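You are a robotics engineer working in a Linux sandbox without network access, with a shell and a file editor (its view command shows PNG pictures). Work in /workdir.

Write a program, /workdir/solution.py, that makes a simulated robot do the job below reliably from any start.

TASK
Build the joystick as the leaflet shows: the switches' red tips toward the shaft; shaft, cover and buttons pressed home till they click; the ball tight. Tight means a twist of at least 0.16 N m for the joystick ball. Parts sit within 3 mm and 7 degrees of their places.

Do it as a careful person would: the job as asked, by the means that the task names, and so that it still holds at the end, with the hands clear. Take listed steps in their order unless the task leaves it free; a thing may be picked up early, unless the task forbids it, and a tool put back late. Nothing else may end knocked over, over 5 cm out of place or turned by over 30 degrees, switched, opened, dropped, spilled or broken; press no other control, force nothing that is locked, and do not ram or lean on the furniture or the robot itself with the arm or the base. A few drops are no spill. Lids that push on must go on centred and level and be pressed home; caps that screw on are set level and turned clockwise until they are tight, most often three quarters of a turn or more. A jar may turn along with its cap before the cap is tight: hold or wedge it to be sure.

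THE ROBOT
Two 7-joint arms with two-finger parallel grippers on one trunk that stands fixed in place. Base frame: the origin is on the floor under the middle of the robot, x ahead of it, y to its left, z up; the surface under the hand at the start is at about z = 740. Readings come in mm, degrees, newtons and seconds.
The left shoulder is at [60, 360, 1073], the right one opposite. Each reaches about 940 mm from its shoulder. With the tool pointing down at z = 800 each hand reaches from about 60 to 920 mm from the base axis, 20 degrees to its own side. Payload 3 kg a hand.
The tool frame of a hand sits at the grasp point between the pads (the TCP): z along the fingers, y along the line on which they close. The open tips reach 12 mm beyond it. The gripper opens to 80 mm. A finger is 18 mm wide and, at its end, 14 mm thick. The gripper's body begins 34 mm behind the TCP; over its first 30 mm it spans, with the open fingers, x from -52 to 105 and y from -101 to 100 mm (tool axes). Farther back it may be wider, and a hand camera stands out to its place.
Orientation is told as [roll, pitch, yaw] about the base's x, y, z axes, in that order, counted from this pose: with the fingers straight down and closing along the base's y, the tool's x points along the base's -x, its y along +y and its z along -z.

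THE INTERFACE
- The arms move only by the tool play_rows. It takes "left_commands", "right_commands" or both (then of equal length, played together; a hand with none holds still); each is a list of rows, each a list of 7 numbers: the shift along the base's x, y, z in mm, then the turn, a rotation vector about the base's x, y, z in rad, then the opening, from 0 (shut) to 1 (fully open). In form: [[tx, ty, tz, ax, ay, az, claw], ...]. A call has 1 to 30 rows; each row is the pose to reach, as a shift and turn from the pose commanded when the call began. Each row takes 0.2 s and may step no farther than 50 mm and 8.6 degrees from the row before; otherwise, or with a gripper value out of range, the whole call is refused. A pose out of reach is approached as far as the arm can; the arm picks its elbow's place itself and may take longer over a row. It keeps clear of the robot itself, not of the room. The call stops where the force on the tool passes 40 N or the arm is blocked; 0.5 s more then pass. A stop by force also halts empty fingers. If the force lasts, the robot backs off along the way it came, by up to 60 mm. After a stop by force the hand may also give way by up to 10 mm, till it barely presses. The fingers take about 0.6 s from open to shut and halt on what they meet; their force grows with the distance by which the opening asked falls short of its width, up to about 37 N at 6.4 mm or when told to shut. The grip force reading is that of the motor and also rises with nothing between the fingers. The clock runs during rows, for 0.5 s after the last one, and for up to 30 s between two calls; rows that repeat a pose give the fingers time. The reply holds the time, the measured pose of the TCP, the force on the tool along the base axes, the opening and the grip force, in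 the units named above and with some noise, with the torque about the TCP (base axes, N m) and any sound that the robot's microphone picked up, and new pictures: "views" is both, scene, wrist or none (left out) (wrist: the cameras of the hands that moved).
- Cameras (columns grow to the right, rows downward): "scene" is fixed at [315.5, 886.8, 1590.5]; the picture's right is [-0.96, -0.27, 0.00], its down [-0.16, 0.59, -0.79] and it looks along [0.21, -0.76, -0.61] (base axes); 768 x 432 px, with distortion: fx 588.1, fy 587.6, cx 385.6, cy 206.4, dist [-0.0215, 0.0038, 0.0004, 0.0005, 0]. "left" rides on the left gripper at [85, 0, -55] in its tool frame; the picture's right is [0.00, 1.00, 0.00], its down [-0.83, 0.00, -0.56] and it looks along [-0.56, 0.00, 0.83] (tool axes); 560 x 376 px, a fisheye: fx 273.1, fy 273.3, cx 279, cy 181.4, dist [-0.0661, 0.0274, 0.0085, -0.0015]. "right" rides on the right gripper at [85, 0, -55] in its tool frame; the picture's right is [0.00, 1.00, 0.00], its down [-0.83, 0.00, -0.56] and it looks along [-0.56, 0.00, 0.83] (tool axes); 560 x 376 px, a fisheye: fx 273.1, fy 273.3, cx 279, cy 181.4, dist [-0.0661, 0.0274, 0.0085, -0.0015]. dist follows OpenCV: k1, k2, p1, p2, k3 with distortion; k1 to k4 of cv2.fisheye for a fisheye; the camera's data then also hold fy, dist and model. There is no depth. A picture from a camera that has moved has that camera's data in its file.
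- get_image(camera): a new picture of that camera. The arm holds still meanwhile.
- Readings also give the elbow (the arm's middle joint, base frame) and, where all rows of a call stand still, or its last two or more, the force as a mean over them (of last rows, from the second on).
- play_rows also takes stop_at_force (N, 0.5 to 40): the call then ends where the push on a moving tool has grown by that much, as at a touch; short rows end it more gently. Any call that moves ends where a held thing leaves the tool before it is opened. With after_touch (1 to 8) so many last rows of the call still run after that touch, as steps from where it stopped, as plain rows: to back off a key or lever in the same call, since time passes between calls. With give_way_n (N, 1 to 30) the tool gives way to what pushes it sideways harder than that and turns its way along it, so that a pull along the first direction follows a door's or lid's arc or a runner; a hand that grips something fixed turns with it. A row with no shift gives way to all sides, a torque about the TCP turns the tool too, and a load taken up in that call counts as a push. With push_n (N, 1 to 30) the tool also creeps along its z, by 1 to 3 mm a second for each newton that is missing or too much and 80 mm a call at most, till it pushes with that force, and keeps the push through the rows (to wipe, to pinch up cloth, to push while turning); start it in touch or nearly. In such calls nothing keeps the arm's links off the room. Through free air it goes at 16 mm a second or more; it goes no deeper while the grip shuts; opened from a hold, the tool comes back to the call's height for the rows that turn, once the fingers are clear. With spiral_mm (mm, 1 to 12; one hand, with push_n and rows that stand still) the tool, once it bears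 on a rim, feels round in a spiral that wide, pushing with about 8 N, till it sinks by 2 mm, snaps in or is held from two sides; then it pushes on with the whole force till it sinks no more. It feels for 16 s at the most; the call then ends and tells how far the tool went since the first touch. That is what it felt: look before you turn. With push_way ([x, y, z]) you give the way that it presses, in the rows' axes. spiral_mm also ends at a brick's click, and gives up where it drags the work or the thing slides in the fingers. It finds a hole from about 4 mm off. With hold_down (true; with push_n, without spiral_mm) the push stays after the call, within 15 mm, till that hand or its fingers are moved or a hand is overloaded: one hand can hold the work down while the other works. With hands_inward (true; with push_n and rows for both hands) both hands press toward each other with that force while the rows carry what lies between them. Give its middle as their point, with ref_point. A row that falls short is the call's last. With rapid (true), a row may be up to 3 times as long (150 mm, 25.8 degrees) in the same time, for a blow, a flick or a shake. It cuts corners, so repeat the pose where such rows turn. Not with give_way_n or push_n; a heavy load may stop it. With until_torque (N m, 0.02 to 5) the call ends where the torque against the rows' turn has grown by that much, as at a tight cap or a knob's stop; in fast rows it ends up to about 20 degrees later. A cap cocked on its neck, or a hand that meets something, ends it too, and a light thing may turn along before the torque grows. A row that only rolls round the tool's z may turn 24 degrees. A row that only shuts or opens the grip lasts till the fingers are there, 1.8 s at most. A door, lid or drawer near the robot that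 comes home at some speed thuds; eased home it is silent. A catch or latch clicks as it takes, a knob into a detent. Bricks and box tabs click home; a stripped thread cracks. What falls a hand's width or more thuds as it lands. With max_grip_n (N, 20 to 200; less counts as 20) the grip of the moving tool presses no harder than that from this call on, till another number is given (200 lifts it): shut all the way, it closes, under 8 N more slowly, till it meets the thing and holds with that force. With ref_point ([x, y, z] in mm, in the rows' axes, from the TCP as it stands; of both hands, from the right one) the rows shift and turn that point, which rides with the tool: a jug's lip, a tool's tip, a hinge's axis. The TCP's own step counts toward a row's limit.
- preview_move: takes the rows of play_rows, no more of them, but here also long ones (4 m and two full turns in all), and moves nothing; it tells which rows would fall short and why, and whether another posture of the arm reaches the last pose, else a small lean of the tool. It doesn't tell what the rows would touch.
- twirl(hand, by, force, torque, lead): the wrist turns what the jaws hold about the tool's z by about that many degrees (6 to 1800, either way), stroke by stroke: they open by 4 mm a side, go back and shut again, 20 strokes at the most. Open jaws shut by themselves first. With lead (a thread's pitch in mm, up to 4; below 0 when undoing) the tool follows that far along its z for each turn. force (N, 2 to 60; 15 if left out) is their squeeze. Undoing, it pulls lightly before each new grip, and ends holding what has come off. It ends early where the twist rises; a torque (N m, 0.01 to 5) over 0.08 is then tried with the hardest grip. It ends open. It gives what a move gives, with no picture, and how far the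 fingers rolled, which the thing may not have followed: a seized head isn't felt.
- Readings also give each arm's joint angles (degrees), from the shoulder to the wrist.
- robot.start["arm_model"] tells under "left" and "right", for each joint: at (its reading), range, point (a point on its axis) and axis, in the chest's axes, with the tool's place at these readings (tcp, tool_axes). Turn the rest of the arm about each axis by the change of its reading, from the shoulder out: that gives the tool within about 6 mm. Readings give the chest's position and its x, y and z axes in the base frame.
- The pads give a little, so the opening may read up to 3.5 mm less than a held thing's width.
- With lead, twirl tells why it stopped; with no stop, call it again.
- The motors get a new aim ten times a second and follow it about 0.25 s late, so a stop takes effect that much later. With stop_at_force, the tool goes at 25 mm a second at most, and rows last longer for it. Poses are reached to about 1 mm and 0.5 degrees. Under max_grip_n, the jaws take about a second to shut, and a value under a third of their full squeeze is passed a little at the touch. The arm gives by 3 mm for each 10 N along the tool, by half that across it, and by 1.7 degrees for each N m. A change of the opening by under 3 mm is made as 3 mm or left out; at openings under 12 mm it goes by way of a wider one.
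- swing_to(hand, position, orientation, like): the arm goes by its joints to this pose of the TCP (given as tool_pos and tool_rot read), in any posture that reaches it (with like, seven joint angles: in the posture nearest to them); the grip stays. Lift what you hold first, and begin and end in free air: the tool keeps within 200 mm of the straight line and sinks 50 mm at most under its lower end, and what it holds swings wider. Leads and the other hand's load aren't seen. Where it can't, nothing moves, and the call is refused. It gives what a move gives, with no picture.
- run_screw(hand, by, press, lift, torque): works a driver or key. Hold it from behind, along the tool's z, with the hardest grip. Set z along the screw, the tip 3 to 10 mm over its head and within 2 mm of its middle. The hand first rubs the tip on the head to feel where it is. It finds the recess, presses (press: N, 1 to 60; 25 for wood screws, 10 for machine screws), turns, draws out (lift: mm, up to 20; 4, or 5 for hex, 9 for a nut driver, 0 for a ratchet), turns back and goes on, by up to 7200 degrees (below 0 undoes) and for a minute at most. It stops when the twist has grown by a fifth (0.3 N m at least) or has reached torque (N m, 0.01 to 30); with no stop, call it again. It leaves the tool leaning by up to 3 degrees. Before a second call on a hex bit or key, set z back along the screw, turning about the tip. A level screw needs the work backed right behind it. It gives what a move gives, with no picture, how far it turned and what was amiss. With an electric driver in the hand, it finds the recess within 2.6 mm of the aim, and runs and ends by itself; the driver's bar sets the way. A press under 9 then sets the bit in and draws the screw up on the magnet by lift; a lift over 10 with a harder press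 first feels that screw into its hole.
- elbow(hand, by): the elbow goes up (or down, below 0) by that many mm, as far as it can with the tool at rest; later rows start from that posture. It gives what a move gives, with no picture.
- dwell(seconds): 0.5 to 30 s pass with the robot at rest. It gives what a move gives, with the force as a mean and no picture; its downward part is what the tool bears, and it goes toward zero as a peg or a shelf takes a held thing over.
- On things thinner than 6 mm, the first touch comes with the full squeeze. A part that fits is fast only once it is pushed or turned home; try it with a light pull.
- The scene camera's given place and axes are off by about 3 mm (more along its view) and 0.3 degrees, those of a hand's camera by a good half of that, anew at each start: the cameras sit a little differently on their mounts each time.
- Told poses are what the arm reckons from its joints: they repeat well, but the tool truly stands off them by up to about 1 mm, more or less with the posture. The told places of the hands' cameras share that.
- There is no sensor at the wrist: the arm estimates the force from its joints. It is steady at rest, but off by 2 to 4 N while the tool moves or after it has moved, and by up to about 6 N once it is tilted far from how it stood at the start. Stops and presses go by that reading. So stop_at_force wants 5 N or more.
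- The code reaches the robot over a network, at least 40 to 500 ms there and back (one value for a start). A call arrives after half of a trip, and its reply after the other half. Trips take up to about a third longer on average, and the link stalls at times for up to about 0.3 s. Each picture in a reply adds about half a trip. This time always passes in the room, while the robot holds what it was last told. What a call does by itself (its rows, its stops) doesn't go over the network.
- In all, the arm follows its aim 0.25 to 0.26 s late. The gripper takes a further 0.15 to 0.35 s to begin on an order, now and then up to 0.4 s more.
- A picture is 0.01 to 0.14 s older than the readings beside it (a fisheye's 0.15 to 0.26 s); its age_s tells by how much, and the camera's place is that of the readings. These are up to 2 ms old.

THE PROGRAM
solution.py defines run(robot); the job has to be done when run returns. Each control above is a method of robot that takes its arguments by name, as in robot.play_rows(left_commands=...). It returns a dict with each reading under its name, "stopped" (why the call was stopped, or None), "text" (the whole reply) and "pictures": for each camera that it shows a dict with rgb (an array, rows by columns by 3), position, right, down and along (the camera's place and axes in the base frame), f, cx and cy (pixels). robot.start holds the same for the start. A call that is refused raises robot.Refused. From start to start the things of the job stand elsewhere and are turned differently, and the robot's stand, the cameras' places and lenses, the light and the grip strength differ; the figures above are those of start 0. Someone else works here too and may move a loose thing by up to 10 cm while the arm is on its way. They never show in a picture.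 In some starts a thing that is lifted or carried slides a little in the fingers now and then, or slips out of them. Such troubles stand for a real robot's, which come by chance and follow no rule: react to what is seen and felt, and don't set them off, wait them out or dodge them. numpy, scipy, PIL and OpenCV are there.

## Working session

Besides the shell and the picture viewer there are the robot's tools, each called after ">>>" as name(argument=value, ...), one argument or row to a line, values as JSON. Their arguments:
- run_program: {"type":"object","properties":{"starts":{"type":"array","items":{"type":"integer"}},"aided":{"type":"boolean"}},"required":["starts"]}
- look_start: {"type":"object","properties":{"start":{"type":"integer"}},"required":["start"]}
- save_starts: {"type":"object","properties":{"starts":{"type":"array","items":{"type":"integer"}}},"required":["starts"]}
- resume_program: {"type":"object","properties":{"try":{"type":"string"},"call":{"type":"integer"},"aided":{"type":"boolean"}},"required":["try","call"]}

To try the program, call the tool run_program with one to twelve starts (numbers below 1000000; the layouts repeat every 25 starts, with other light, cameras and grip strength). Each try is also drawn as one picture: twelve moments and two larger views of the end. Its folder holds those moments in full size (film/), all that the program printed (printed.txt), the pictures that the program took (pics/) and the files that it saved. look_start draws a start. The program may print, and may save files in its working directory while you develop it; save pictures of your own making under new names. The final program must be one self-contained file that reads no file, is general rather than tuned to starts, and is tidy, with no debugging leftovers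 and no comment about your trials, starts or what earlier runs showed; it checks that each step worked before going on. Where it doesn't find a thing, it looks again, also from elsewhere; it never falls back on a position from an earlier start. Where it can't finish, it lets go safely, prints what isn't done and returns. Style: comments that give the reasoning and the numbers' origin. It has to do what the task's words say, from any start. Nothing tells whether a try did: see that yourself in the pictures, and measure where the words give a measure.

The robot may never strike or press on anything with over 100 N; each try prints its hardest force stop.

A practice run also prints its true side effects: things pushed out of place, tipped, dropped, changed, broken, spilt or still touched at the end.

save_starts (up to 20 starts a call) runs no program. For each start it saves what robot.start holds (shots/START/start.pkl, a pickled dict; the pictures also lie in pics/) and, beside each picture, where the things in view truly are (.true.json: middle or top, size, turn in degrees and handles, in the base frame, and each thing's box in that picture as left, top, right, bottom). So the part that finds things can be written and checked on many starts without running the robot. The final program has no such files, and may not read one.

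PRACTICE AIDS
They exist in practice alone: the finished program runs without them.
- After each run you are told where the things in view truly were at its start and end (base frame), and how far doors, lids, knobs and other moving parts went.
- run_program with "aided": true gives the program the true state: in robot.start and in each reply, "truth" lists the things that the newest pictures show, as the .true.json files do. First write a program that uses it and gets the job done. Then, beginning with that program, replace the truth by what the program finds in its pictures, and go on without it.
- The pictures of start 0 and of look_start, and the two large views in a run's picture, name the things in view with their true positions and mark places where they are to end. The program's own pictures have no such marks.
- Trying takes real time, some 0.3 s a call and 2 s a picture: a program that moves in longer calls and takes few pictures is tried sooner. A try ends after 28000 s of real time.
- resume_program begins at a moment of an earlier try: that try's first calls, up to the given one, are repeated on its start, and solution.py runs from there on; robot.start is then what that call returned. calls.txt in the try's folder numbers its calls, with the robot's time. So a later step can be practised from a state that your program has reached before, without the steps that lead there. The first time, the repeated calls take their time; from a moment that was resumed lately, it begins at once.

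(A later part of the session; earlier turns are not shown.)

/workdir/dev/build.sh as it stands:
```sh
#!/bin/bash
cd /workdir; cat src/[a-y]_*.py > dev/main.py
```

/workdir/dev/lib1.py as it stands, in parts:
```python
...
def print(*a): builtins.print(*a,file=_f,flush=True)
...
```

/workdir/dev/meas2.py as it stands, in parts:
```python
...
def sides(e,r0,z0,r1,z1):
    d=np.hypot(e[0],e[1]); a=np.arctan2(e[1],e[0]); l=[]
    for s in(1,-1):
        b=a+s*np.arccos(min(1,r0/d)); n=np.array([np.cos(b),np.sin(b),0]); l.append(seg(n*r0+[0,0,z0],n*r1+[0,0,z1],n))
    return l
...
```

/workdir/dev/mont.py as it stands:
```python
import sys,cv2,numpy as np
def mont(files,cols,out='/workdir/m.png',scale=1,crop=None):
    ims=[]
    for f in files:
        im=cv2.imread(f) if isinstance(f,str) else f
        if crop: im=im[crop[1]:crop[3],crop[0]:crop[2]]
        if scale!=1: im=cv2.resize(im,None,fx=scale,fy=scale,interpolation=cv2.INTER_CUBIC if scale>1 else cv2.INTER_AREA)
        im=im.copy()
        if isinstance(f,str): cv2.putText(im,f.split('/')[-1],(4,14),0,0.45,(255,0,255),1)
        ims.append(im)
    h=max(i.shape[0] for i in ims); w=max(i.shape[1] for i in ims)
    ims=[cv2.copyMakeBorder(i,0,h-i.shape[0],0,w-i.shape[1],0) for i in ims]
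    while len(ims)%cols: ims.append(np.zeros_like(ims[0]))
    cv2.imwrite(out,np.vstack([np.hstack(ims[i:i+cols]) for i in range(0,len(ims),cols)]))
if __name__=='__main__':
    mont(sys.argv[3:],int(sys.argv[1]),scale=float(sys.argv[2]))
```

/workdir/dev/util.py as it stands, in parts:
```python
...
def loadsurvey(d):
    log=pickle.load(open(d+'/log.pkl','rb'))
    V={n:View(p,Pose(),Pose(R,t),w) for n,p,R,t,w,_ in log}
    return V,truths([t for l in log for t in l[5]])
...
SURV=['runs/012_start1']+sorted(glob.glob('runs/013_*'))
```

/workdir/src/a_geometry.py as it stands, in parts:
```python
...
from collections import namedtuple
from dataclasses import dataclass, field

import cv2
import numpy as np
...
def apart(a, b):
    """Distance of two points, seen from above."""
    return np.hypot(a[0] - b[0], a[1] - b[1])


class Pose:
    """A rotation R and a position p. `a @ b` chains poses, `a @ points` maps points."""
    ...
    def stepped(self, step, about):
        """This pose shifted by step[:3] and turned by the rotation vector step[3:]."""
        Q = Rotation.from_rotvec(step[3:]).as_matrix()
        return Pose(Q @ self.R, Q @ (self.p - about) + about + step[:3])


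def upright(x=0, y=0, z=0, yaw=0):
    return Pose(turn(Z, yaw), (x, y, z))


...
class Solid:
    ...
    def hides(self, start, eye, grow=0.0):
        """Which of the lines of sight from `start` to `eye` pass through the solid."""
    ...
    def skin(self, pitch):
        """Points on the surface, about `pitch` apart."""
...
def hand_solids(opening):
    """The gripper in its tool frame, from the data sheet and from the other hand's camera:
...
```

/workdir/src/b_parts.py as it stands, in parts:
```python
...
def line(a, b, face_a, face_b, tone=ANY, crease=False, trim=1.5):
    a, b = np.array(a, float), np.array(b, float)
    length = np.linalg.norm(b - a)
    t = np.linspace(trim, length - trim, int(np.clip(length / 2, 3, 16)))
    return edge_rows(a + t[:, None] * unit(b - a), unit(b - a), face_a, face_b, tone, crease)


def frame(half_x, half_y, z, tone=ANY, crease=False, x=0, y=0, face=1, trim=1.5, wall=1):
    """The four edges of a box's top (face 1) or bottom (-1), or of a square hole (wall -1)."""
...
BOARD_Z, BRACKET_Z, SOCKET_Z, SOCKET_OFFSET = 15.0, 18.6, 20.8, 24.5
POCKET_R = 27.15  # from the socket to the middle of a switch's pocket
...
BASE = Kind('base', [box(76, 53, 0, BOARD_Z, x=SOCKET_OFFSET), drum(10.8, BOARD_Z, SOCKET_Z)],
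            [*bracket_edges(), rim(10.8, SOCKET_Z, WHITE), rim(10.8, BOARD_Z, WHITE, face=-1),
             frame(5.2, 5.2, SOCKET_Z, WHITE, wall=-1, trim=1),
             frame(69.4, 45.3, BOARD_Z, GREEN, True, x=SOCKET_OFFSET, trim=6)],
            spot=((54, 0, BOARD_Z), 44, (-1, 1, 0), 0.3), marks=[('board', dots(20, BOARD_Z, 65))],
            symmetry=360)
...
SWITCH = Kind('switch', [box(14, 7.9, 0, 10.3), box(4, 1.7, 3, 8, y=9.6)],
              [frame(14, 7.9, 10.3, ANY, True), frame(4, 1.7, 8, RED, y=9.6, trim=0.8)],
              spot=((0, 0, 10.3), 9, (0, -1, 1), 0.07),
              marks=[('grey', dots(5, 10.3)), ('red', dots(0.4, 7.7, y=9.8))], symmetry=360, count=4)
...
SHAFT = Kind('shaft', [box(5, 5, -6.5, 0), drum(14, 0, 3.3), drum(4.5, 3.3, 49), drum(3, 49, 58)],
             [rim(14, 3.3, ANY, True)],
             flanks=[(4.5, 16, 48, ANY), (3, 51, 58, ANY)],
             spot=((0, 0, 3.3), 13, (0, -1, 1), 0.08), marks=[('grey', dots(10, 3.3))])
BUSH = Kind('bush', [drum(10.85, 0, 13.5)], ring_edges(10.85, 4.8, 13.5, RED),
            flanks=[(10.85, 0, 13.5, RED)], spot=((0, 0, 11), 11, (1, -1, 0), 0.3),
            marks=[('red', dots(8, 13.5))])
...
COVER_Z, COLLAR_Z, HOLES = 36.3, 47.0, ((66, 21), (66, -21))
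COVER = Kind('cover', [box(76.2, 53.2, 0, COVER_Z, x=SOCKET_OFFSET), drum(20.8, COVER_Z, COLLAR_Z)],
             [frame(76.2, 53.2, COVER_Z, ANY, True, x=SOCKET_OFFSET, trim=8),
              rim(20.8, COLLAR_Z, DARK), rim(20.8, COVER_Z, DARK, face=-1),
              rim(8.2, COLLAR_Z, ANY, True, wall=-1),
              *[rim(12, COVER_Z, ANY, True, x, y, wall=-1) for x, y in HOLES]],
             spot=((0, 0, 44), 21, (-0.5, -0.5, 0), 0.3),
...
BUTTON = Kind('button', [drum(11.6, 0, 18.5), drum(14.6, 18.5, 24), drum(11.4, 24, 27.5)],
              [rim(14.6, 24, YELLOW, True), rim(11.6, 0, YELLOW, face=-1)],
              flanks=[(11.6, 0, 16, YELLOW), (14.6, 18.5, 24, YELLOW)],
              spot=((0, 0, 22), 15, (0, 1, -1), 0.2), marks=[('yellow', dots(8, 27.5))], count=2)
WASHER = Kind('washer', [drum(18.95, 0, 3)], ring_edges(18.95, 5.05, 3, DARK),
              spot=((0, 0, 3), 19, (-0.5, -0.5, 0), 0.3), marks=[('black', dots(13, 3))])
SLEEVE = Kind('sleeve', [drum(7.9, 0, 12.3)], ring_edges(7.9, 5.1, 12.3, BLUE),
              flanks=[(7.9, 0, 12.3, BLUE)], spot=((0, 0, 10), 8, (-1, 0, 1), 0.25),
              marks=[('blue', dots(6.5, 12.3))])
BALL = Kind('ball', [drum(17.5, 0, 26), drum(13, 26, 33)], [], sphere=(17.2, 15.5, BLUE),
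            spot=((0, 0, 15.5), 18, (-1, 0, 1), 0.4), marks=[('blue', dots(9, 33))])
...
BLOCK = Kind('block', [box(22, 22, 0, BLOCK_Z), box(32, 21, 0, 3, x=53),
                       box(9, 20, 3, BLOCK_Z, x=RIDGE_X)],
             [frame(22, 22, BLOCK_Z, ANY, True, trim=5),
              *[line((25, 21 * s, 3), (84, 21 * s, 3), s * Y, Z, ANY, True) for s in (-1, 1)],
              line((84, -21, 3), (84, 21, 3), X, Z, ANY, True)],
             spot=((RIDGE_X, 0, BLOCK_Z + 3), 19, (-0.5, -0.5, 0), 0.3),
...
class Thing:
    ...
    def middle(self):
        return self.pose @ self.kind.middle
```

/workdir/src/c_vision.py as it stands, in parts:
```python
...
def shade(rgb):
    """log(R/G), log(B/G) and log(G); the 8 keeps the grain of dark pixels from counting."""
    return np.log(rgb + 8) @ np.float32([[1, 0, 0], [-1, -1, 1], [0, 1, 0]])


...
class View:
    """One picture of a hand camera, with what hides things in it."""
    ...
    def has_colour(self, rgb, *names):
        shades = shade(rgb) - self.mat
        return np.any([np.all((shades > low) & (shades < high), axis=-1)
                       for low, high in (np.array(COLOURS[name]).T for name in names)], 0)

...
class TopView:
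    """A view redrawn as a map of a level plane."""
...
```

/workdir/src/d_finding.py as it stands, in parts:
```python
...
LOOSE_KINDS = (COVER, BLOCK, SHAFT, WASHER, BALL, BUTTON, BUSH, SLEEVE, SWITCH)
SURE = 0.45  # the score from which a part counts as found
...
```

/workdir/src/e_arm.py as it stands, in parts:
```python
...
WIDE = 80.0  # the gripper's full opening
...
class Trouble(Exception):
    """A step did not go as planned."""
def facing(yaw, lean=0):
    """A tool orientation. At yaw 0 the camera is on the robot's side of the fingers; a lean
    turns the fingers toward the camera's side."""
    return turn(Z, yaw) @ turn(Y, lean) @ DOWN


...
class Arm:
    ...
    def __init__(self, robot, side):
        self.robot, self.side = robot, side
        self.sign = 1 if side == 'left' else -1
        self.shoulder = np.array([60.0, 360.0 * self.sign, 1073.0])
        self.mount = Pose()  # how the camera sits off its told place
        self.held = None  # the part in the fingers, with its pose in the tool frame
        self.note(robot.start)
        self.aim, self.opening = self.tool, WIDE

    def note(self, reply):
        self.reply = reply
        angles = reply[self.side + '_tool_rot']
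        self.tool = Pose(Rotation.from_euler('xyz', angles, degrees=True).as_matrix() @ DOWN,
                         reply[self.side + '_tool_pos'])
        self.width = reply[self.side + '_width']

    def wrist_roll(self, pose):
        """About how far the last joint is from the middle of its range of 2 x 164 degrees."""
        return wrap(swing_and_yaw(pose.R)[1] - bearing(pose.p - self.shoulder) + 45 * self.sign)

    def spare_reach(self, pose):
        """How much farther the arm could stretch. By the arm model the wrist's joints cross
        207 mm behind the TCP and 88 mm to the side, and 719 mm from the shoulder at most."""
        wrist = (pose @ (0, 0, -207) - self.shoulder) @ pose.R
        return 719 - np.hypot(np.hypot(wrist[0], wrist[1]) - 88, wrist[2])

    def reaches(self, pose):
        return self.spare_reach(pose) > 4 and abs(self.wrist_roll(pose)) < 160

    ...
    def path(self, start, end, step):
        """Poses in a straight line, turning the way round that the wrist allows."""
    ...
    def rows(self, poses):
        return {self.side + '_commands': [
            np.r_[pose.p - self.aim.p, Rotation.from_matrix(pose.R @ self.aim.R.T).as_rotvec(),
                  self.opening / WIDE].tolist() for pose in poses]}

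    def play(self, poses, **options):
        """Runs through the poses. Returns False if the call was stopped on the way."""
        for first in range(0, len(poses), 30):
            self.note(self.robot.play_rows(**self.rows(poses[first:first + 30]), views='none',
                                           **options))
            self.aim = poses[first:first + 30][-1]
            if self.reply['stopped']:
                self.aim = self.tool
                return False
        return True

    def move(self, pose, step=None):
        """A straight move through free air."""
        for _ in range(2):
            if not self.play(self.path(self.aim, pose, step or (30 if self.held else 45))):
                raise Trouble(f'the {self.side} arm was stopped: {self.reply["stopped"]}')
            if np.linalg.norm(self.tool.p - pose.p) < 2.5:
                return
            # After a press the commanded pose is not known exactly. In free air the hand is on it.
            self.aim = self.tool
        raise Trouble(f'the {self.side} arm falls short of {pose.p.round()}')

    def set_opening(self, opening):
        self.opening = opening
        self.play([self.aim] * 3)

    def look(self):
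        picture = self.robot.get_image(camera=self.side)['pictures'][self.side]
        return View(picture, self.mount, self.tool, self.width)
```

```bash
cd /workdir && python - <<'E'
p='src/e_arm.py'; s=open(p).read()
i=s.index("    def play(self, poses, **options):")
s=s[:i]+'''    def play(self, poses, **options):
        """Runs through the poses. Returns False if the call was stopped on the way."""
        for first in range(0, len(poses), 30):
            self.note(self.robot.play_rows(**self.rows(poses[first:first + 30]), views='none',
                                           **options))
            self.aim = poses[first:first + 30][-1]
            if self.reply['stopped']:
                self.aim = self.tool
                return False
        return True

    def move(self, pose):
        """A straight move through free air."""
        if np.allclose(pose.p, self.aim.p, atol=0.2) and np.allclose(pose.R, self.aim.R, atol=0.002):
            return
        for _ in range(2):
            if not self.play(self.path(self.aim, pose, 30 if self.held else 45)):
                raise Trouble(f'the {self.side} arm was stopped: {self.reply["stopped"]}')
            if np.linalg.norm(self.tool.p - pose.p) < 2.5:
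                # After a stop the commanded pose is known only roughly. In free air the hand
                # scatters about it by half a millimetre, so a running mean finds it again.
                self.aim = self.aim.stepped(0.2 * self.aim.step_to(self.tool), self.aim.p)
                return
            self.aim = self.tool
        raise Trouble(f'the {self.side} arm falls short of {pose.p.round()}')

    def lower(self, goal, force=8, step=3):
        """Goes down to the goal, or till it meets this force. Returns whether it did meet it."""
        start = self.aim
        if self.play(self.path(start, goal, step), stop_at_force=force):
            return False
        share = (start.p[2] - self.tool.p[2]) / (start.p[2] - goal.p[2])
        self.aim = Pose(goal.R, start.p + share * (goal.p - start.p))
        return True

    def press(self, force):
        """Presses down with this force, and eases off. The arm gives by about 0.5 mm a newton."""
        if not self.lower(self.aim + Z * -(8 + 0.5 * force), force, step=1):
            self.play([self.aim + Z * (self.tool.p[2] - self.aim.p[2])])

    def set_opening(self, opening):
        if opening != self.opening:
            self.opening = opening
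            self.play([self.aim] * 3)

    def look(self):
        picture = self.robot.get_image(camera=self.side)['pictures'][self.side]
        return View(picture, self.mount, self.tool, self.width)
'''
s=s.replace("""        self.held = None  # the part in the fingers, with its pose in the tool frame
""","""        self.held = None  # the part in the fingers, with its pose in the tool frame
        self.clicks = 0  # how many have been heard so far
        self.parking = Pose(facing(0), (340, 400 * self.sign, 1055))
""")
s=s.replace("""        self.width = reply[self.side + '_width']
""","""        self.width = reply[self.side + '_width']
        self.clicks += any(word in line for line in reply['text'].splitlines()
                           if line.startswith('heard') for word in ('snap', 'click'))
""")
open(p,'w').write(s)
p='src/a_geometry.py'; s=open(p).read()
s=s.replace('''        return Pose(Q @ self.R, Q @ (self.p - about) + about + step[:3])
''','''        return Pose(Q @ self.R, Q @ (self.p - about) + about + step[:3])

    def step_to(self, other):
        return np.r_[other.p - self.p, Rotation.from_matrix(other.R @ self.R.T).as_rotvec()]
''')
s=s.replace("from dataclasses import dataclass, field\n","from dataclasses import dataclass, field\nfrom functools import lru_cache\n")
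open(p,'w').write(s)
p='src/e_arm.py'; s=open(p).read()
s=s.replace('''        return {self.side + '_commands': [
            np.r_[pose.p - self.aim.p, Rotation.from_matrix(pose.R @ self.aim.R.T).as_rotvec(),
                  self.opening / WIDE].tolist() for pose in poses]}
''','''        return {self.side + '_commands': [np.r_[self.aim.step_to(pose), self.opening / WIDE].tolist()
                                          for pose in poses]}
''')
open(p,'w').write(s)
E
cat > src/f_bench.py <<'E'


# ---------------------------------------------------------------------------- the workplace

MARGINS = (2, 4, 7, 11)  # free room round the hand, from barely enough to ample


def disc(radius):
    return np.uint8(np.hypot(*np.ogrid[-radius:radius + 1, -radius:radius + 1]) <= radius + 0.3)


@lru_cache
def hand_skin(opening, pitch):
    solids = hand_solids(opening)
    return np.vstack([s.skin(pitch) for s in solids[:6]] + [s.skin(max(pitch, 6)) for s in solids[6:]])


class Bench:
    """The parts that were found, and a map, 1 mm a cell, of how high everything else stands."""
    SIZE = (780, 1120)

    def __init__(self, base):
        self.base = base
        self.things = [base]
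        self.table = base.pose.p[2]
        self.corner = base.middle[:2] - (330, 560)
        self.clutter = np.zeros(self.SIZE, np.float32)
        self.mat = np.zeros(self.SIZE, bool)

    def loose(self, kind):
        return [thing for thing in self.things if thing.kind is kind and not thing.seated]

    def cells(self, points):
        cells = np.clip(points[..., :2] - self.corner, 0, np.array(self.SIZE) - 1).astype(int)
        return cells[..., 0], cells[..., 1]

    def move_base(self, pose):
        """What has been built so far goes along with the base."""
        change = pose @ self.base.pose.inverse
        for thing in self.things:
            if thing.seated:
                thing.pose = change @ thing.pose

    def map_clutter(self, views):
        """Whatever has neither the mat's colour nor the table's, and is no known part, is in the
        way. Pictures don't tell how high it is, so the map assumes the worst that is likely."""
        xs, ys = (c + np.arange(0, n, TopView.CELL) for c, n in zip(self.corner, self.SIZE))
        seen = bare = mat = 0
        for view in views:
            top = TopView(view, self.table, xs, ys, self.things)
            seen = seen + top.seen
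            bare = bare + (top.seen & view.has_colour(top.rgb, 'mat', 'wood'))
            mat = mat + (top.seen & view.has_colour(top.rgb, 'mat'))
        clutter = ndimage.binary_opening(2 * bare < seen, disc(3))
        table = ndimage.binary_opening((2 * bare > seen), disc(5))
        # The leaflet leans back by 35 degrees, so it rises by 1.45 mm for each mm behind its foot.
        rows = np.arange(len(xs))[:, None]
        last_table = np.maximum.accumulate(np.where(clutter | (seen == 0), -1, rows), 0)
        on_table = np.maximum.accumulate(table, 0)
        heights = np.clip(1.45 * TopView.CELL * (rows - last_table), 24, 290) * on_table
        # Where the table doesn't show at all, from front to back, there is a wall.
        heights[:, table.mean(0) < 0.05] = 290
        cell = np.ones((int(TopView.CELL),) * 2, bool)
        self.clutter = np.kron(heights * clutter, cell).astype(np.float32)
        self.mat = np.kron(ndimage.binary_closing(2 * mat > seen, disc(8)), cell)


class Obstacles:
    """The heights that a hand has to stay above, for each of the margins."""

    def __init__(self, bench, without=()):
        self.bench = bench
        heights = bench.clutter.copy()
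        for thing in bench.things:
            if thing not in without:
                points = thing.pose @ thing.kind.skin
                np.maximum.at(heights, bench.cells(points), points[:, 2] - bench.table)
        self.heights = []
        for margin in MARGINS:
            grown = cv2.dilate(heights, disc(margin))
            self.heights.append(bench.table + np.where(grown > 0, grown + 1 + margin / 3, 1))

    def rise(self, points, level=-1):
        """By how much the points would have to rise to keep that margin."""
        return np.max(self.heights[level][self.bench.cells(points)] - points[..., 2])

    def room(self, points):
        """How many of the margins the points keep."""
        return next((n for n in range(len(MARGINS)) if self.rise(points, n) > 0), len(MARGINS))

    def hand_room(self, tool, *openings):
        return self.room(tool @ np.vstack([hand_skin(opening, 3) for opening in openings]))
E
cat > src/g_planning.py <<'E'


# -------------------------------------------------------------------------------- planning

EVERY_15, EVERY_30 = tuple(range(0, 360, 15)), tuple(range(0, 360, 30))
LEANS = (0, 10, -10, 20, -20, 30, 40)  # leaning the hand adds up to 130 mm to its reach


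@dataclass
class Grip:
    """How a kind of part is taken. The finger tips end 12 mm below the TCP."""
    height: float  # of the TCP over the part's origin
    width: float  # what the opening reads then: 1 to 2 mm less than the part's size
    opening: float  # on the way down
    turns: tuple = EVERY_15  # of the hand against the part
    floor: float = 2  # the tips stay this far above the part's origin
    lean: float = 0  # the most with which the part can still be seated


GRIPS = {
    # By its ends, and above the walls of the pockets, which are 3.6 mm high.
    SWITCH: Grip(17.5, 26.9, 42, (90, 270)),
    SHAFT: Grip(32, 8.4, 26, lean=20),
    BUSH: Grip(18.5, 18.0, 36),
    # By its collar, which has twelve flats.
    COVER: Grip(51, 38.6, 58, EVERY_30, floor=COVER_Z + 1.5, lean=10),
    # By its flange, so that the tips stay above the cover.
    BUTTON: Grip(32.5, 27.4, 44),
    # By its rim, where that stands out over the ridge of the block.
    WASHER: Grip(10.5, 33.0, 45, floor=-6, lean=30),
    SLEEVE: Grip(17, 14.0, 30),
    BALL: Grip(18.5, 33.3, 50),
}
# A switch that lies too close to something to be taken by its ends is moved by its sides.
SIDE_GRIP = Grip(15, 18.0, 34, (0, 180))


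@dataclass(eq=False)
class Seat:
    """A part's place in the finished joystick, in the base's frame."""
    name: str
    kind: Kind
    pose: Pose
    entry: float  # from this far above its place the part is guided by a pocket, hole or the shaft
    turns: tuple = EVERY_15  # with which it fits
    short: float = 0  # it is let go this far above its place, and slides home
    clicks: bool = False


SHAFT_TOP = SOCKET_Z + 58
COVER_SEAT = 8.5
# In the order of the leaflet. Each switch is turned so that its red tip points at the shaft.
SEATS = [
    *[Seat(f'switch {n + 1}', SWITCH, upright(yaw=90 * n) @ upright(POCKET_R, 0, BOARD_Z, 90),
           BRACKET_Z - BOARD_Z, (0,)) for n in range(4)],
    Seat('shaft', SHAFT, upright(z=SOCKET_Z), 6.5, (0, 90, 180, 270), clicks=True),
    # The gripper's body would meet the shaft's top before the bush is down.
    Seat('bush', BUSH, upright(z=25.3), SHAFT_TOP - 25.3, short=5),
    Seat('cover', COVER, upright(z=COVER_SEAT), SHAFT_TOP - COVER_SEAT - COVER_Z + 4, (0,), clicks=True),
    *[Seat(f'button {n + 1}', BUTTON, upright(*hole, COVER_SEAT + COVER_Z - 18.5), 18.5, clicks=True)
      for n, hole in enumerate(HOLES)],
    # The finger tips reach below the washer and meet the collar first.
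    Seat('washer', WASHER, upright(z=COVER_SEAT + COLLAR_Z), SHAFT_TOP - COVER_SEAT - COLLAR_Z, short=6),
    Seat('sleeve', SLEEVE, upright(z=COVER_SEAT + COLLAR_Z + 3), SHAFT_TOP - COVER_SEAT - COLLAR_Z - 3,
         short=1),
    # The ball is set on the end of the thread, and goes 6 mm farther down as it is screwed on.
    Seat('ball', BALL, upright(z=SHAFT_TOP - 1.3), 1.3),
]


@dataclass
class Grasp:
    arm: Arm
    thing: Thing
    grip: Grip
    hand: Pose  # the tool's pose in the part's frame
    lean: float
    merit: float


def comfort(arm, tool):
    """Highest where the arm is neither stretched out nor near the end of its wrist's roll."""
    return min(arm.spare_reach(tool), 40) / 40 - max(abs(arm.wrist_roll(tool)) - 110, 0) / 50


def grasps(bench, arm, thing, grip):
    """The ways in which this arm can take the part where it lies, the best first."""
    obstacles, found = Obstacles(bench, [thing]), []
    for lean in LEANS:
        tips = 12 * np.cos(np.radians(lean)) + 9.5 * abs(np.sin(np.radians(lean)))
        for yaw in grip.turns:
            hand = Pose(facing(yaw, lean), Z * max(grip.height, grip.floor + tips))
            tool = thing.pose @ hand
            # The map leaves the part out, but the camera must not come down on it or the table.
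            if arm.reaches(tool) and (hand @ (114, 0, -42))[2] > max(grip.floor, 0) + 10:
                room = obstacles.hand_room(tool, grip.opening, grip.width)
                if room:
                    found.append(Grasp(arm, thing, grip, hand, abs(lean),
                                       2 * np.sqrt(room) + comfort(arm, tool) - abs(lean) / 10))
    return sorted(found, key=lambda grasp: -grasp.merit)


def release_opening(grip):
    return grip.width + 9


def best_turn(bench, obstacles, arm, seat, held):
    """The turn with which the part is best put into its seat, or None if there is no room."""
    grip, options = GRIPS[seat.kind], []
    for angle in seat.turns:
        tool = bench.base.pose @ seat.pose @ upright(z=seat.short + 3, yaw=angle) @ held.inverse
        if arm.reaches(tool):
            room = obstacles.hand_room(tool, release_opening(grip), grip.width)
            effort = abs(arm.wrist_roll(tool) - arm.wrist_roll(arm.aim)) / 300
            if room:
                options.append((2 * np.sqrt(room) + comfort(arm, tool) - effort, angle))
    return max(options)[1] if options else None


def direct_grasp(bench, arm, thing, seat):
    """The best grasp with which the part can be taken and seated in one go, or None."""
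    grip, obstacles = GRIPS[thing.kind], Obstacles(bench, [thing])
    return next((grasp for grasp in grasps(bench, arm, thing, grip) if grasp.lean <= grip.lean
                 and best_turn(bench, obstacles, arm, seat, grasp.hand.inverse) is not None), None)


def free_place(bench, arm, thing, held, grip, taker):
    """A pose on the mat at which this arm can put the part down, and from which `taker` can
    take it with its hand upright. Places near where it lies come first."""
    obstacles, kind = Obstacles(bench, [thing]), thing.kind
    blocked = (obstacles.heights[0] > bench.table + 2) | ~bench.mat
    free = cv2.distanceTransform(np.uint8(~blocked), cv2.DIST_L2, 3)
    foot = kind.skin[kind.skin[:, 2] == kind.skin[:, 2].min()]
    final, options = GRIPS[kind], []
    for cell in np.argwhere(free[::15, ::15] > 25) * 15:
        for yaw in EVERY_30:
            pose = upright(*(bench.corner + cell), bench.table, yaw)
            tool = pose @ held.inverse
            retake = Pose(facing(0), pose.p + Z * final.height)
            if arm.reaches(tool) and taker.spare_reach(retake) > 20:
                gap = free[bench.cells(pose @ foot)].min()
                if gap > 8:
                    options.append((min(gap, 45) / 10 + comfort(arm, tool)
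                                    - apart(pose.p, thing.pose.p) / 150, pose))
    for _, pose in sorted(options, key=lambda option: -option[0])[:300]:
        if obstacles.hand_room(pose @ held.inverse, release_opening(grip)) > 2:
            retakes = (pose @ Pose(facing(yaw), Z * final.height) for yaw in final.turns)
            if any(taker.reaches(tool) and obstacles.hand_room(tool, final.opening) > 2
                   for tool in retakes):
                return pose
    return None


def route(bench, arm, goal):
    """Way points to the goal: up, across and down, no higher than need be. Where turning on the
    way would swing the hand over something tall, it turns before, after, or over the base."""
    obstacles, start = Obstacles(bench), arm.aim
    points = hand_skin(round(arm.width), 8)
    if arm.held:
        points = np.vstack([points, arm.held.pose @ arm.held.kind.skin[::3]])
    options = []
    for via in (None, start.p, goal.p, bench.base.middle):
        stops = [start, goal] if via is None else [start, Pose(start.R, via), Pose(goal.R, via), goal]
        stops = [Pose(stop.R, (*stop.p[:2], goal.p[2])) for stop in stops]
        if all(arm.reaches(stop) for stop in stops[1:-1]):
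            swept = [pose @ points for a, b in zip(stops, stops[1:]) for pose in arm.path(a, b, 15)]
            z = max(goal.p[2] + obstacles.rise(np.array(swept)) + 8, bench.table + 30)
            options.append((max(z, goal.p[2]) + 40 * (via is not None), z, stops))
    _, z, stops = min(options, key=lambda option: option[0])
    heights = [max(z, start.p[2])] + [max(z, goal.p[2])] * (len(stops) - 1)
    return [Pose(stop.R, (*stop.p[:2], h)) for stop, h in zip(stops, heights)] + [goal]
E
cat >> src/d_finding.py <<'E'


def choose(candidates, present):
    """The likeliest of the candidates: as many of each kind as the kit has, and none where
    something else is. The shaft and the washer stand on the block, so they may overlap it."""
    chosen = list(present)
    for thing in candidates:
        rivals = [other for other in chosen
                  if BLOCK not in (thing.kind, other.kind) or {thing.kind, other.kind}.isdisjoint({SHAFT, WASHER})]
        if (thing.score > SURE and sum(t.kind is thing.kind for t in chosen) < thing.kind.count
                and not any(overlap(thing, other) for other in rivals)):
            chosen.append(thing)
    return chosen


def overlap(a, b):
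    """Whether the middle of one part lies over or under the other."""
    return any(solid.hides(two.pose.inverse @ (one.middle - 200 * Z)[None],
                           two.pose.inverse @ (one.middle + 200 * Z), 2)[0]
               for one, two in ((a, b), (b, a)) for solid in two.kind.solids)
E
dev/build.sh; cat > dev/t7.py <<'E'
from util import *
import time
out=pickle.load(open('dev/surv.pkl','rb'))
KN={k.name:k for k in LOOSE_KINDS}
def bench_of(d):
    V,T=loadsurvey(d); m,bp,F=out[d]
    vs=[v for n,v in V.items() if n[0] in 'st']
    for v in vs: v.pose=v.told@m
    b=Bench(Thing(BASE,bp,seated=True))
    b.things=choose([Thing(KN[n],p,s) for n,p,s in F],b.things)
    b.map_clutter(vs); return b,T
def drawmap(b):
    h=Obstacles(b).heights[0]-b.table
    im=cv2.applyColorMap(np.uint8(np.sqrt(h/300)*255),cv2.COLORMAP_TURBO); im[b.mat&(h<2)]=(60,90,40)
    return im[::-2,::-2]
if __name__=='__main__':
    ims=[];B={}
    for d in SURV:
        t0=time.time(); b,T=bench_of(d); print(d,len(b.things),round(time.time()-t0,1)); ims.append(drawmap(b))
        B[d]=(b.corner,b.clutter,b.mat,[(t.kind.name,t.pose,t.score) for t in b.things])
    pickle.dump(B,open('dev/bench.pkl','wb'))
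    mont(ims,4,scale=0.7)
E
python dev/t7.py
```

```text
runs/012_start1 14 1.1
runs/013_start10 14 1.1
runs/013_start13 14 1.2
runs/013_start14 14 1.1
runs/013_start15 14 1.2
runs/013_start20 14 1.2
runs/013_start23 14 1.1
runs/013_start3 14 1.1
runs/013_start5 14 1.1
runs/013_start7 14 1.1
runs/013_start9 14 1.2
```

View /workdir/m.png

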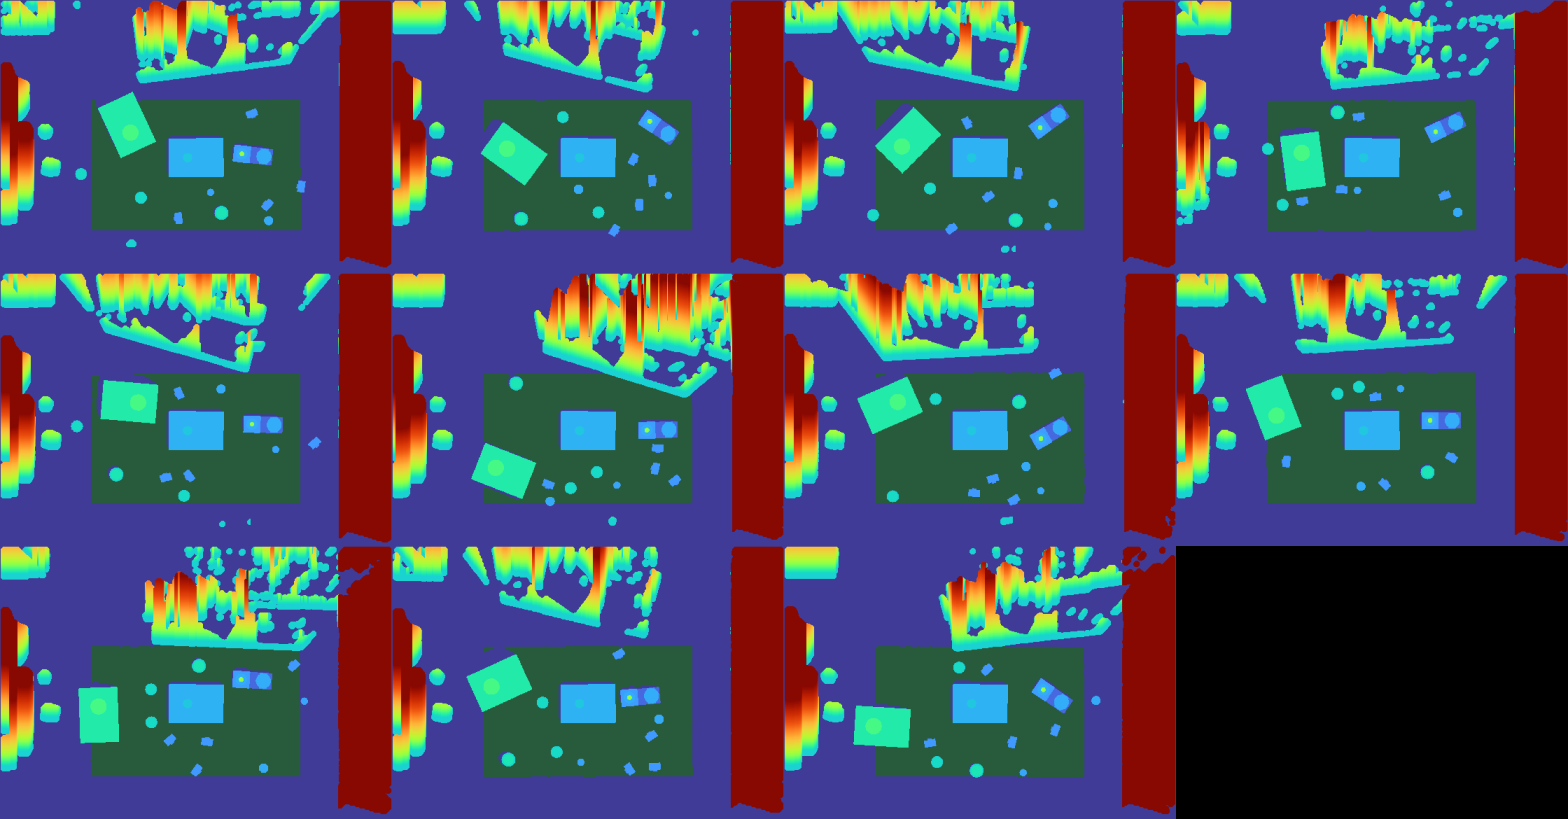

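```bash
cd /workdir && cat > dev/t8.py <<'E'
from t7 import *
ims=[]
for d in (SURV[3],SURV[9],SURV[5]):
    V,T=loadsurvey(d); m,bp,F=out[d]; b=Bench(Thing(BASE,bp))
    xs, ys = (c + np.arange(0, n, TopView.CELL) for c, n in zip(b.corner, b.SIZE))
    v=V['s-80']; top=TopView(v,740,xs,ys); sh=cv2.GaussianBlur(shade(top.rgb)-np.float32(v.mat),(0,0),1.5)
    ims.append(np.uint8(top.rgb*top.seen[...,None])[::-1,::-1,::-1])
    for ch,lo,hi in ((0,0,0.5),(1,-0.25,0.25)): ims.append(cv2.applyColorMap(np.uint8(np.clip((sh[...,ch]-lo)/(hi-lo),0,1)*255*top.seen),cv2.COLORMAP_TURBO)[::-1,::-1])
mont(ims,3,scale=0.7)
E
python dev/t8.py
```

```text
(no output)
```

View /workdir/m.png

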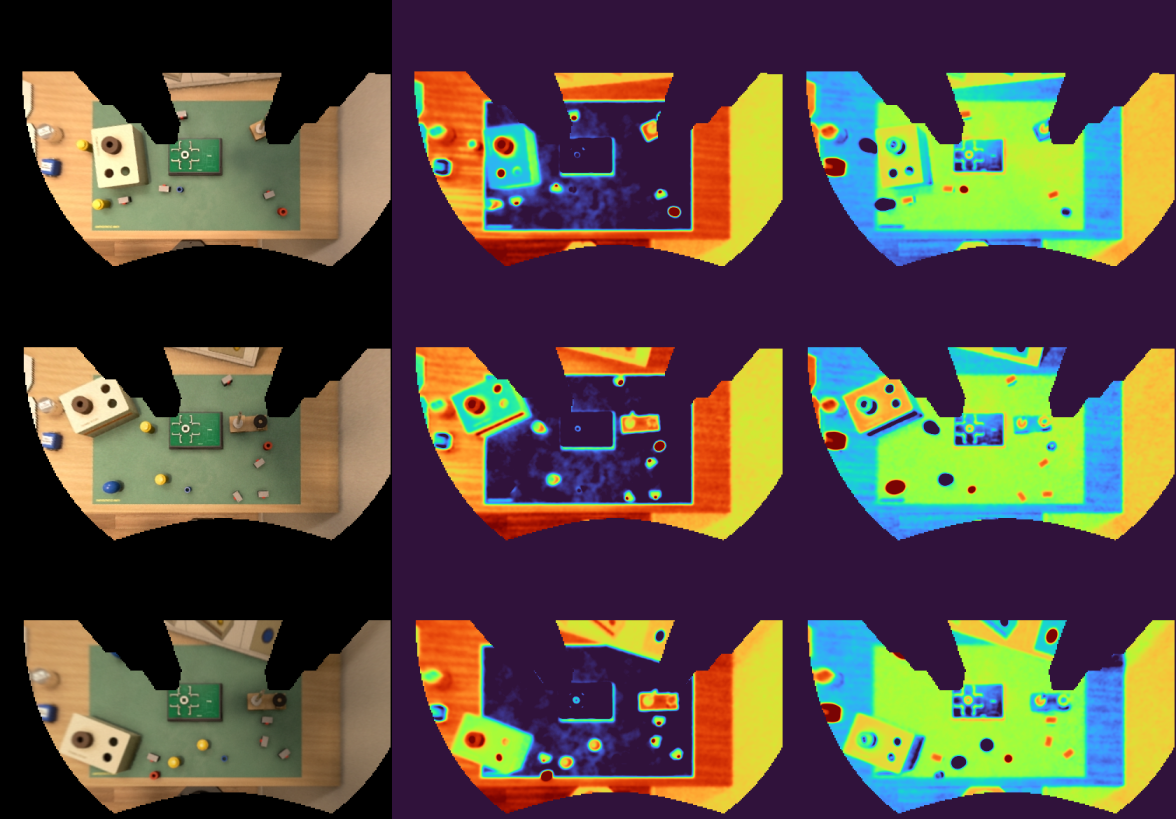

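```bash
cd /workdir && python - <<'E'
p='src/f_bench.py'; s=open(p).read()
i=s.index("        clutter = ndimage.binary_opening(2 * bare < seen"); j=s.index("class Obstacles")
s=s[:i]+'''        mat = ndimage.binary_opening(ndimage.binary_closing(2 * mat > seen, disc(8)), disc(12))
        # What shows in front of the mat is the floor, beyond the table's edge.
        front = np.argmax(mat.any(1))
        clutter = ndimage.binary_opening(2 * bare < seen, disc(3))
        clutter[:front] = False
        # Small things lie flat. A large one is the leaflet, which leans back by 35 degrees and so
        # rises by 1.45 mm for each mm behind its foot, or a wall if it reaches to the front.
        labels, _ = ndimage.label(ndimage.binary_dilation(clutter, disc(2)))
        large = clutter & np.isin(labels, [
            n + 1 for n, extent in enumerate(ndimage.find_objects(labels))
            if max(span.stop - span.start for span in extent) * TopView.CELL > 200])
        behind = np.cumsum(np.maximum.accumulate(large, 0), 0) * TopView.CELL
        heights = np.maximum(np.minimum(1.45 * behind, 290), 24 * clutter)
        heights[:, large[front:front + 10].any(0)] = 290
        cell = np.ones((int(TopView.CELL),) * 2, bool)
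        self.clutter, self.mat = np.kron(heights, cell).astype(np.float32), np.kron(mat, cell)


'''+s[j:]
open(p,'w').write(s)
E
dev/build.sh; python dev/t7.py >/dev/null; python -c "
import cv2; im=cv2.imread('m.png'); cv2.imwrite('m.png',cv2.resize(im,None,fx=0.7,fy=0.7,interpolation=cv2.INTER_AREA))"
```

```text
(no output)
```

View /workdir/m.png

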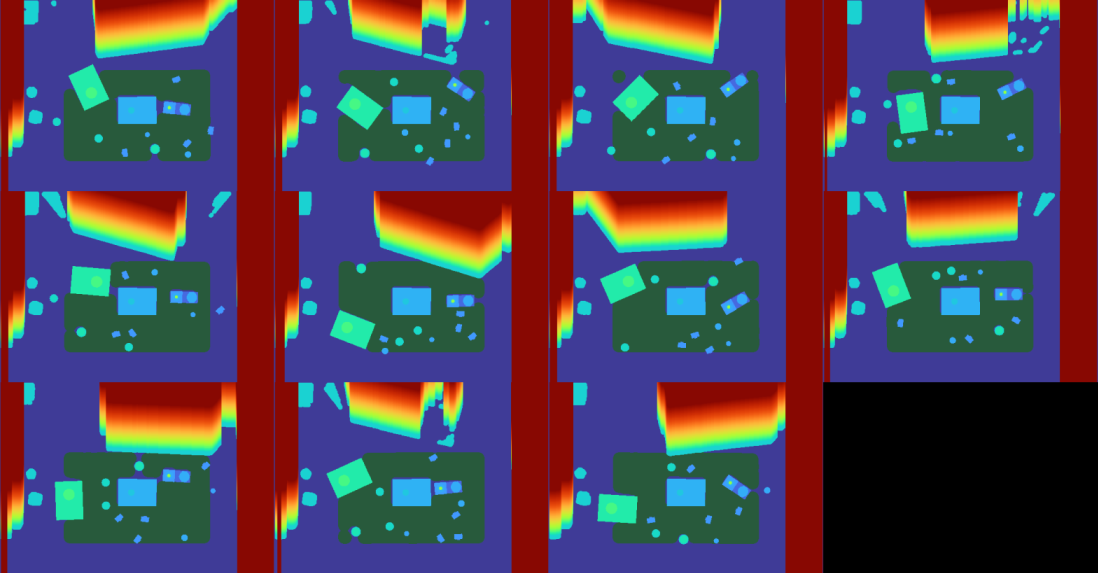

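```bash
cd /workdir && cat > dev/t8.py <<'E'
from t7 import *
ims=[]
for d in (SURV[3],SURV[9],SURV[1]):
    V,T=loadsurvey(d); m,bp,F=out[d]; b=Bench(Thing(BASE,bp))
    xs, ys = (c + np.arange(0, n, TopView.CELL) for c, n in zip(b.corner, b.SIZE))
    v=V['t-150']; top=TopView(v,740,xs,ys); sh=cv2.GaussianBlur(shade(top.rgb)-np.float32(v.mat),(0,0),1.5)
    ims.append(np.uint8(top.rgb*top.seen[...,None])[::-1,::-1,::-1])
    for ch,lo,hi in ((0,0.2,0.6),(1,-0.2,0.05)): ims.append(cv2.applyColorMap(np.uint8(np.clip((sh[...,ch]-lo)/(hi-lo),0,1)*255*top.seen),cv2.COLORMAP_TURBO)[::-1,::-1])
mont([i[:260,150:] for i in ims],3,scale=0.85)
E
python dev/t8.py
```

```text
(no output)
```

View /workdir/m.png

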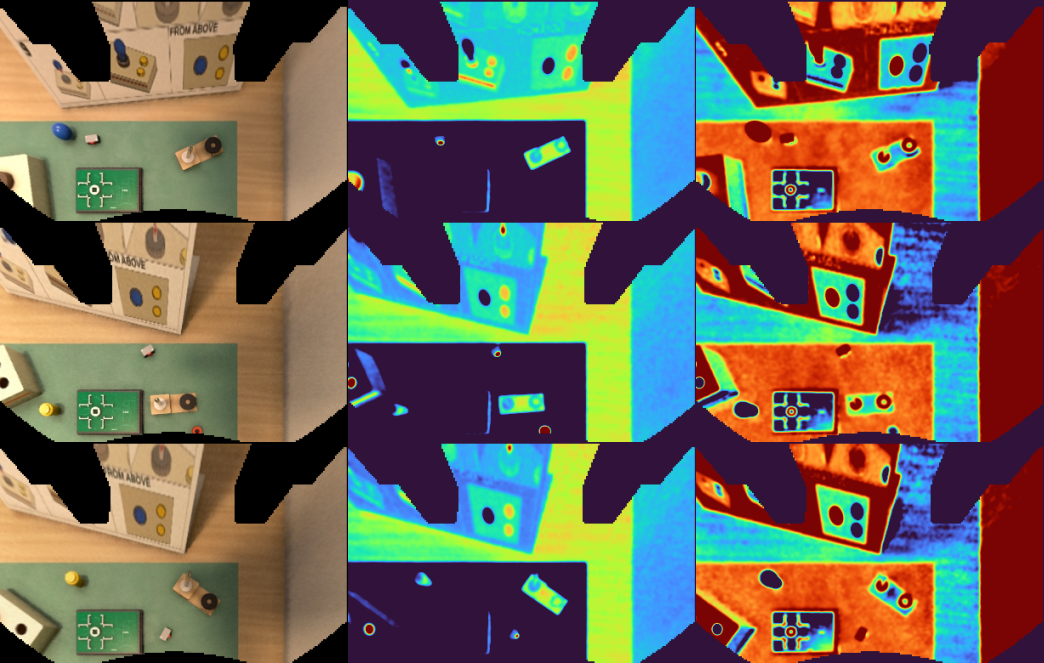

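```bash
cd /workdir && sed -i 's/clutter = ndimage.binary_opening(2 \* bare < seen, disc(3))/clutter = ndimage.binary_opening(bare < 0.7 * seen, disc(2))/; s/ndimage.binary_dilation(clutter, disc(2))/ndimage.binary_dilation(clutter, disc(3))/' src/f_bench.py; dev/build.sh; python dev/t7.py >/dev/null; python -c "
import cv2; im=cv2.imread('m.png'); cv2.imwrite('m.png',cv2.resize(im,None,fx=0.7,fy=0.7,interpolation=cv2.INTER_AREA))"
```

```text
(no output)
```

View /workdir/m.png

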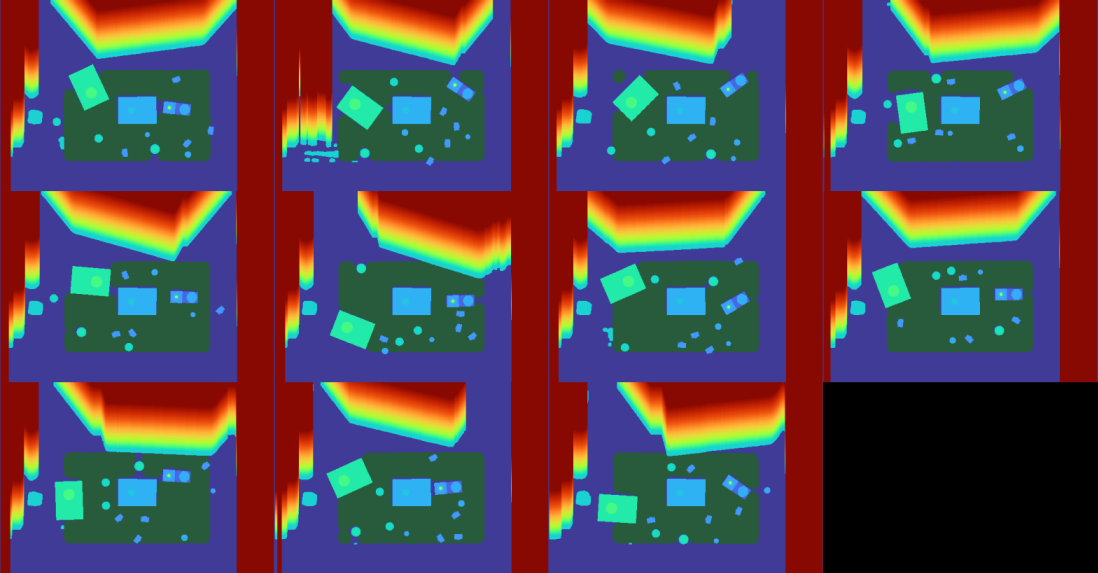

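```bash
cd /workdir && python - <<'E'
p='src/f_bench.py'; s=open(p).read()
i=s.index("            seen = seen + top.seen"); j=s.index("class Obstacles")
s=s[:i]+'''            clear = top.seen & (top.rgb.max(-1) < 250)  # glare takes the colour away
            seen = seen + clear
            bare = bare + (clear & view.has_colour(top.rgb, 'mat', 'wood'))
            mat = mat + (clear & view.has_colour(top.rgb, 'mat'))
        mat = ndimage.binary_opening(ndimage.binary_closing(2 * mat > seen, disc(8)), disc(12))
        clutter = ndimage.binary_opening(bare < 0.5 * seen, disc(3))
        # The leaflet is a wide thing behind the base. Some of its pictures have the table's
        # colour, so fewer views suffice to show it. It leans back by 35 degrees: it rises by
        # 1.45 mm for each mm behind its foot.
        paper = ndimage.binary_opening(bare < 0.7 * seen, disc(2))
        paper[xs < self.base.middle[0] + 60] = False
        labels, _ = ndimage.label(ndimage.binary_dilation(paper, disc(3)))
        paper &= np.isin(labels, [n + 1 for n, (_, across) in enumerate(ndimage.find_objects(labels))
                                  if (across.stop - across.start) * TopView.CELL > 200])
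        behind = np.cumsum(np.maximum.accumulate(paper, 0), 0) * TopView.CELL
        # Other things lie flat, and what hides the table all along the mat's side is a wall.
        heights = np.maximum(np.minimum(1.45 * behind, 290), 24 * clutter)
        heights[:, clutter[mat.any(1)].mean(0) > 0.85] = 290
        cell = np.ones((int(TopView.CELL),) * 2, bool)
        self.clutter, self.mat = np.kron(heights, cell).astype(np.float32), np.kron(mat, cell)


'''+s[j:]
open(p,'w').write(s)
E
dev/build.sh; python dev/t7.py >/dev/null; python -c "
import cv2; im=cv2.imread('m.png'); cv2.imwrite('m.png',cv2.resize(im,None,fx=0.7,fy=0.7,interpolation=cv2.INTER_AREA))"
```

```text
(no output)
```

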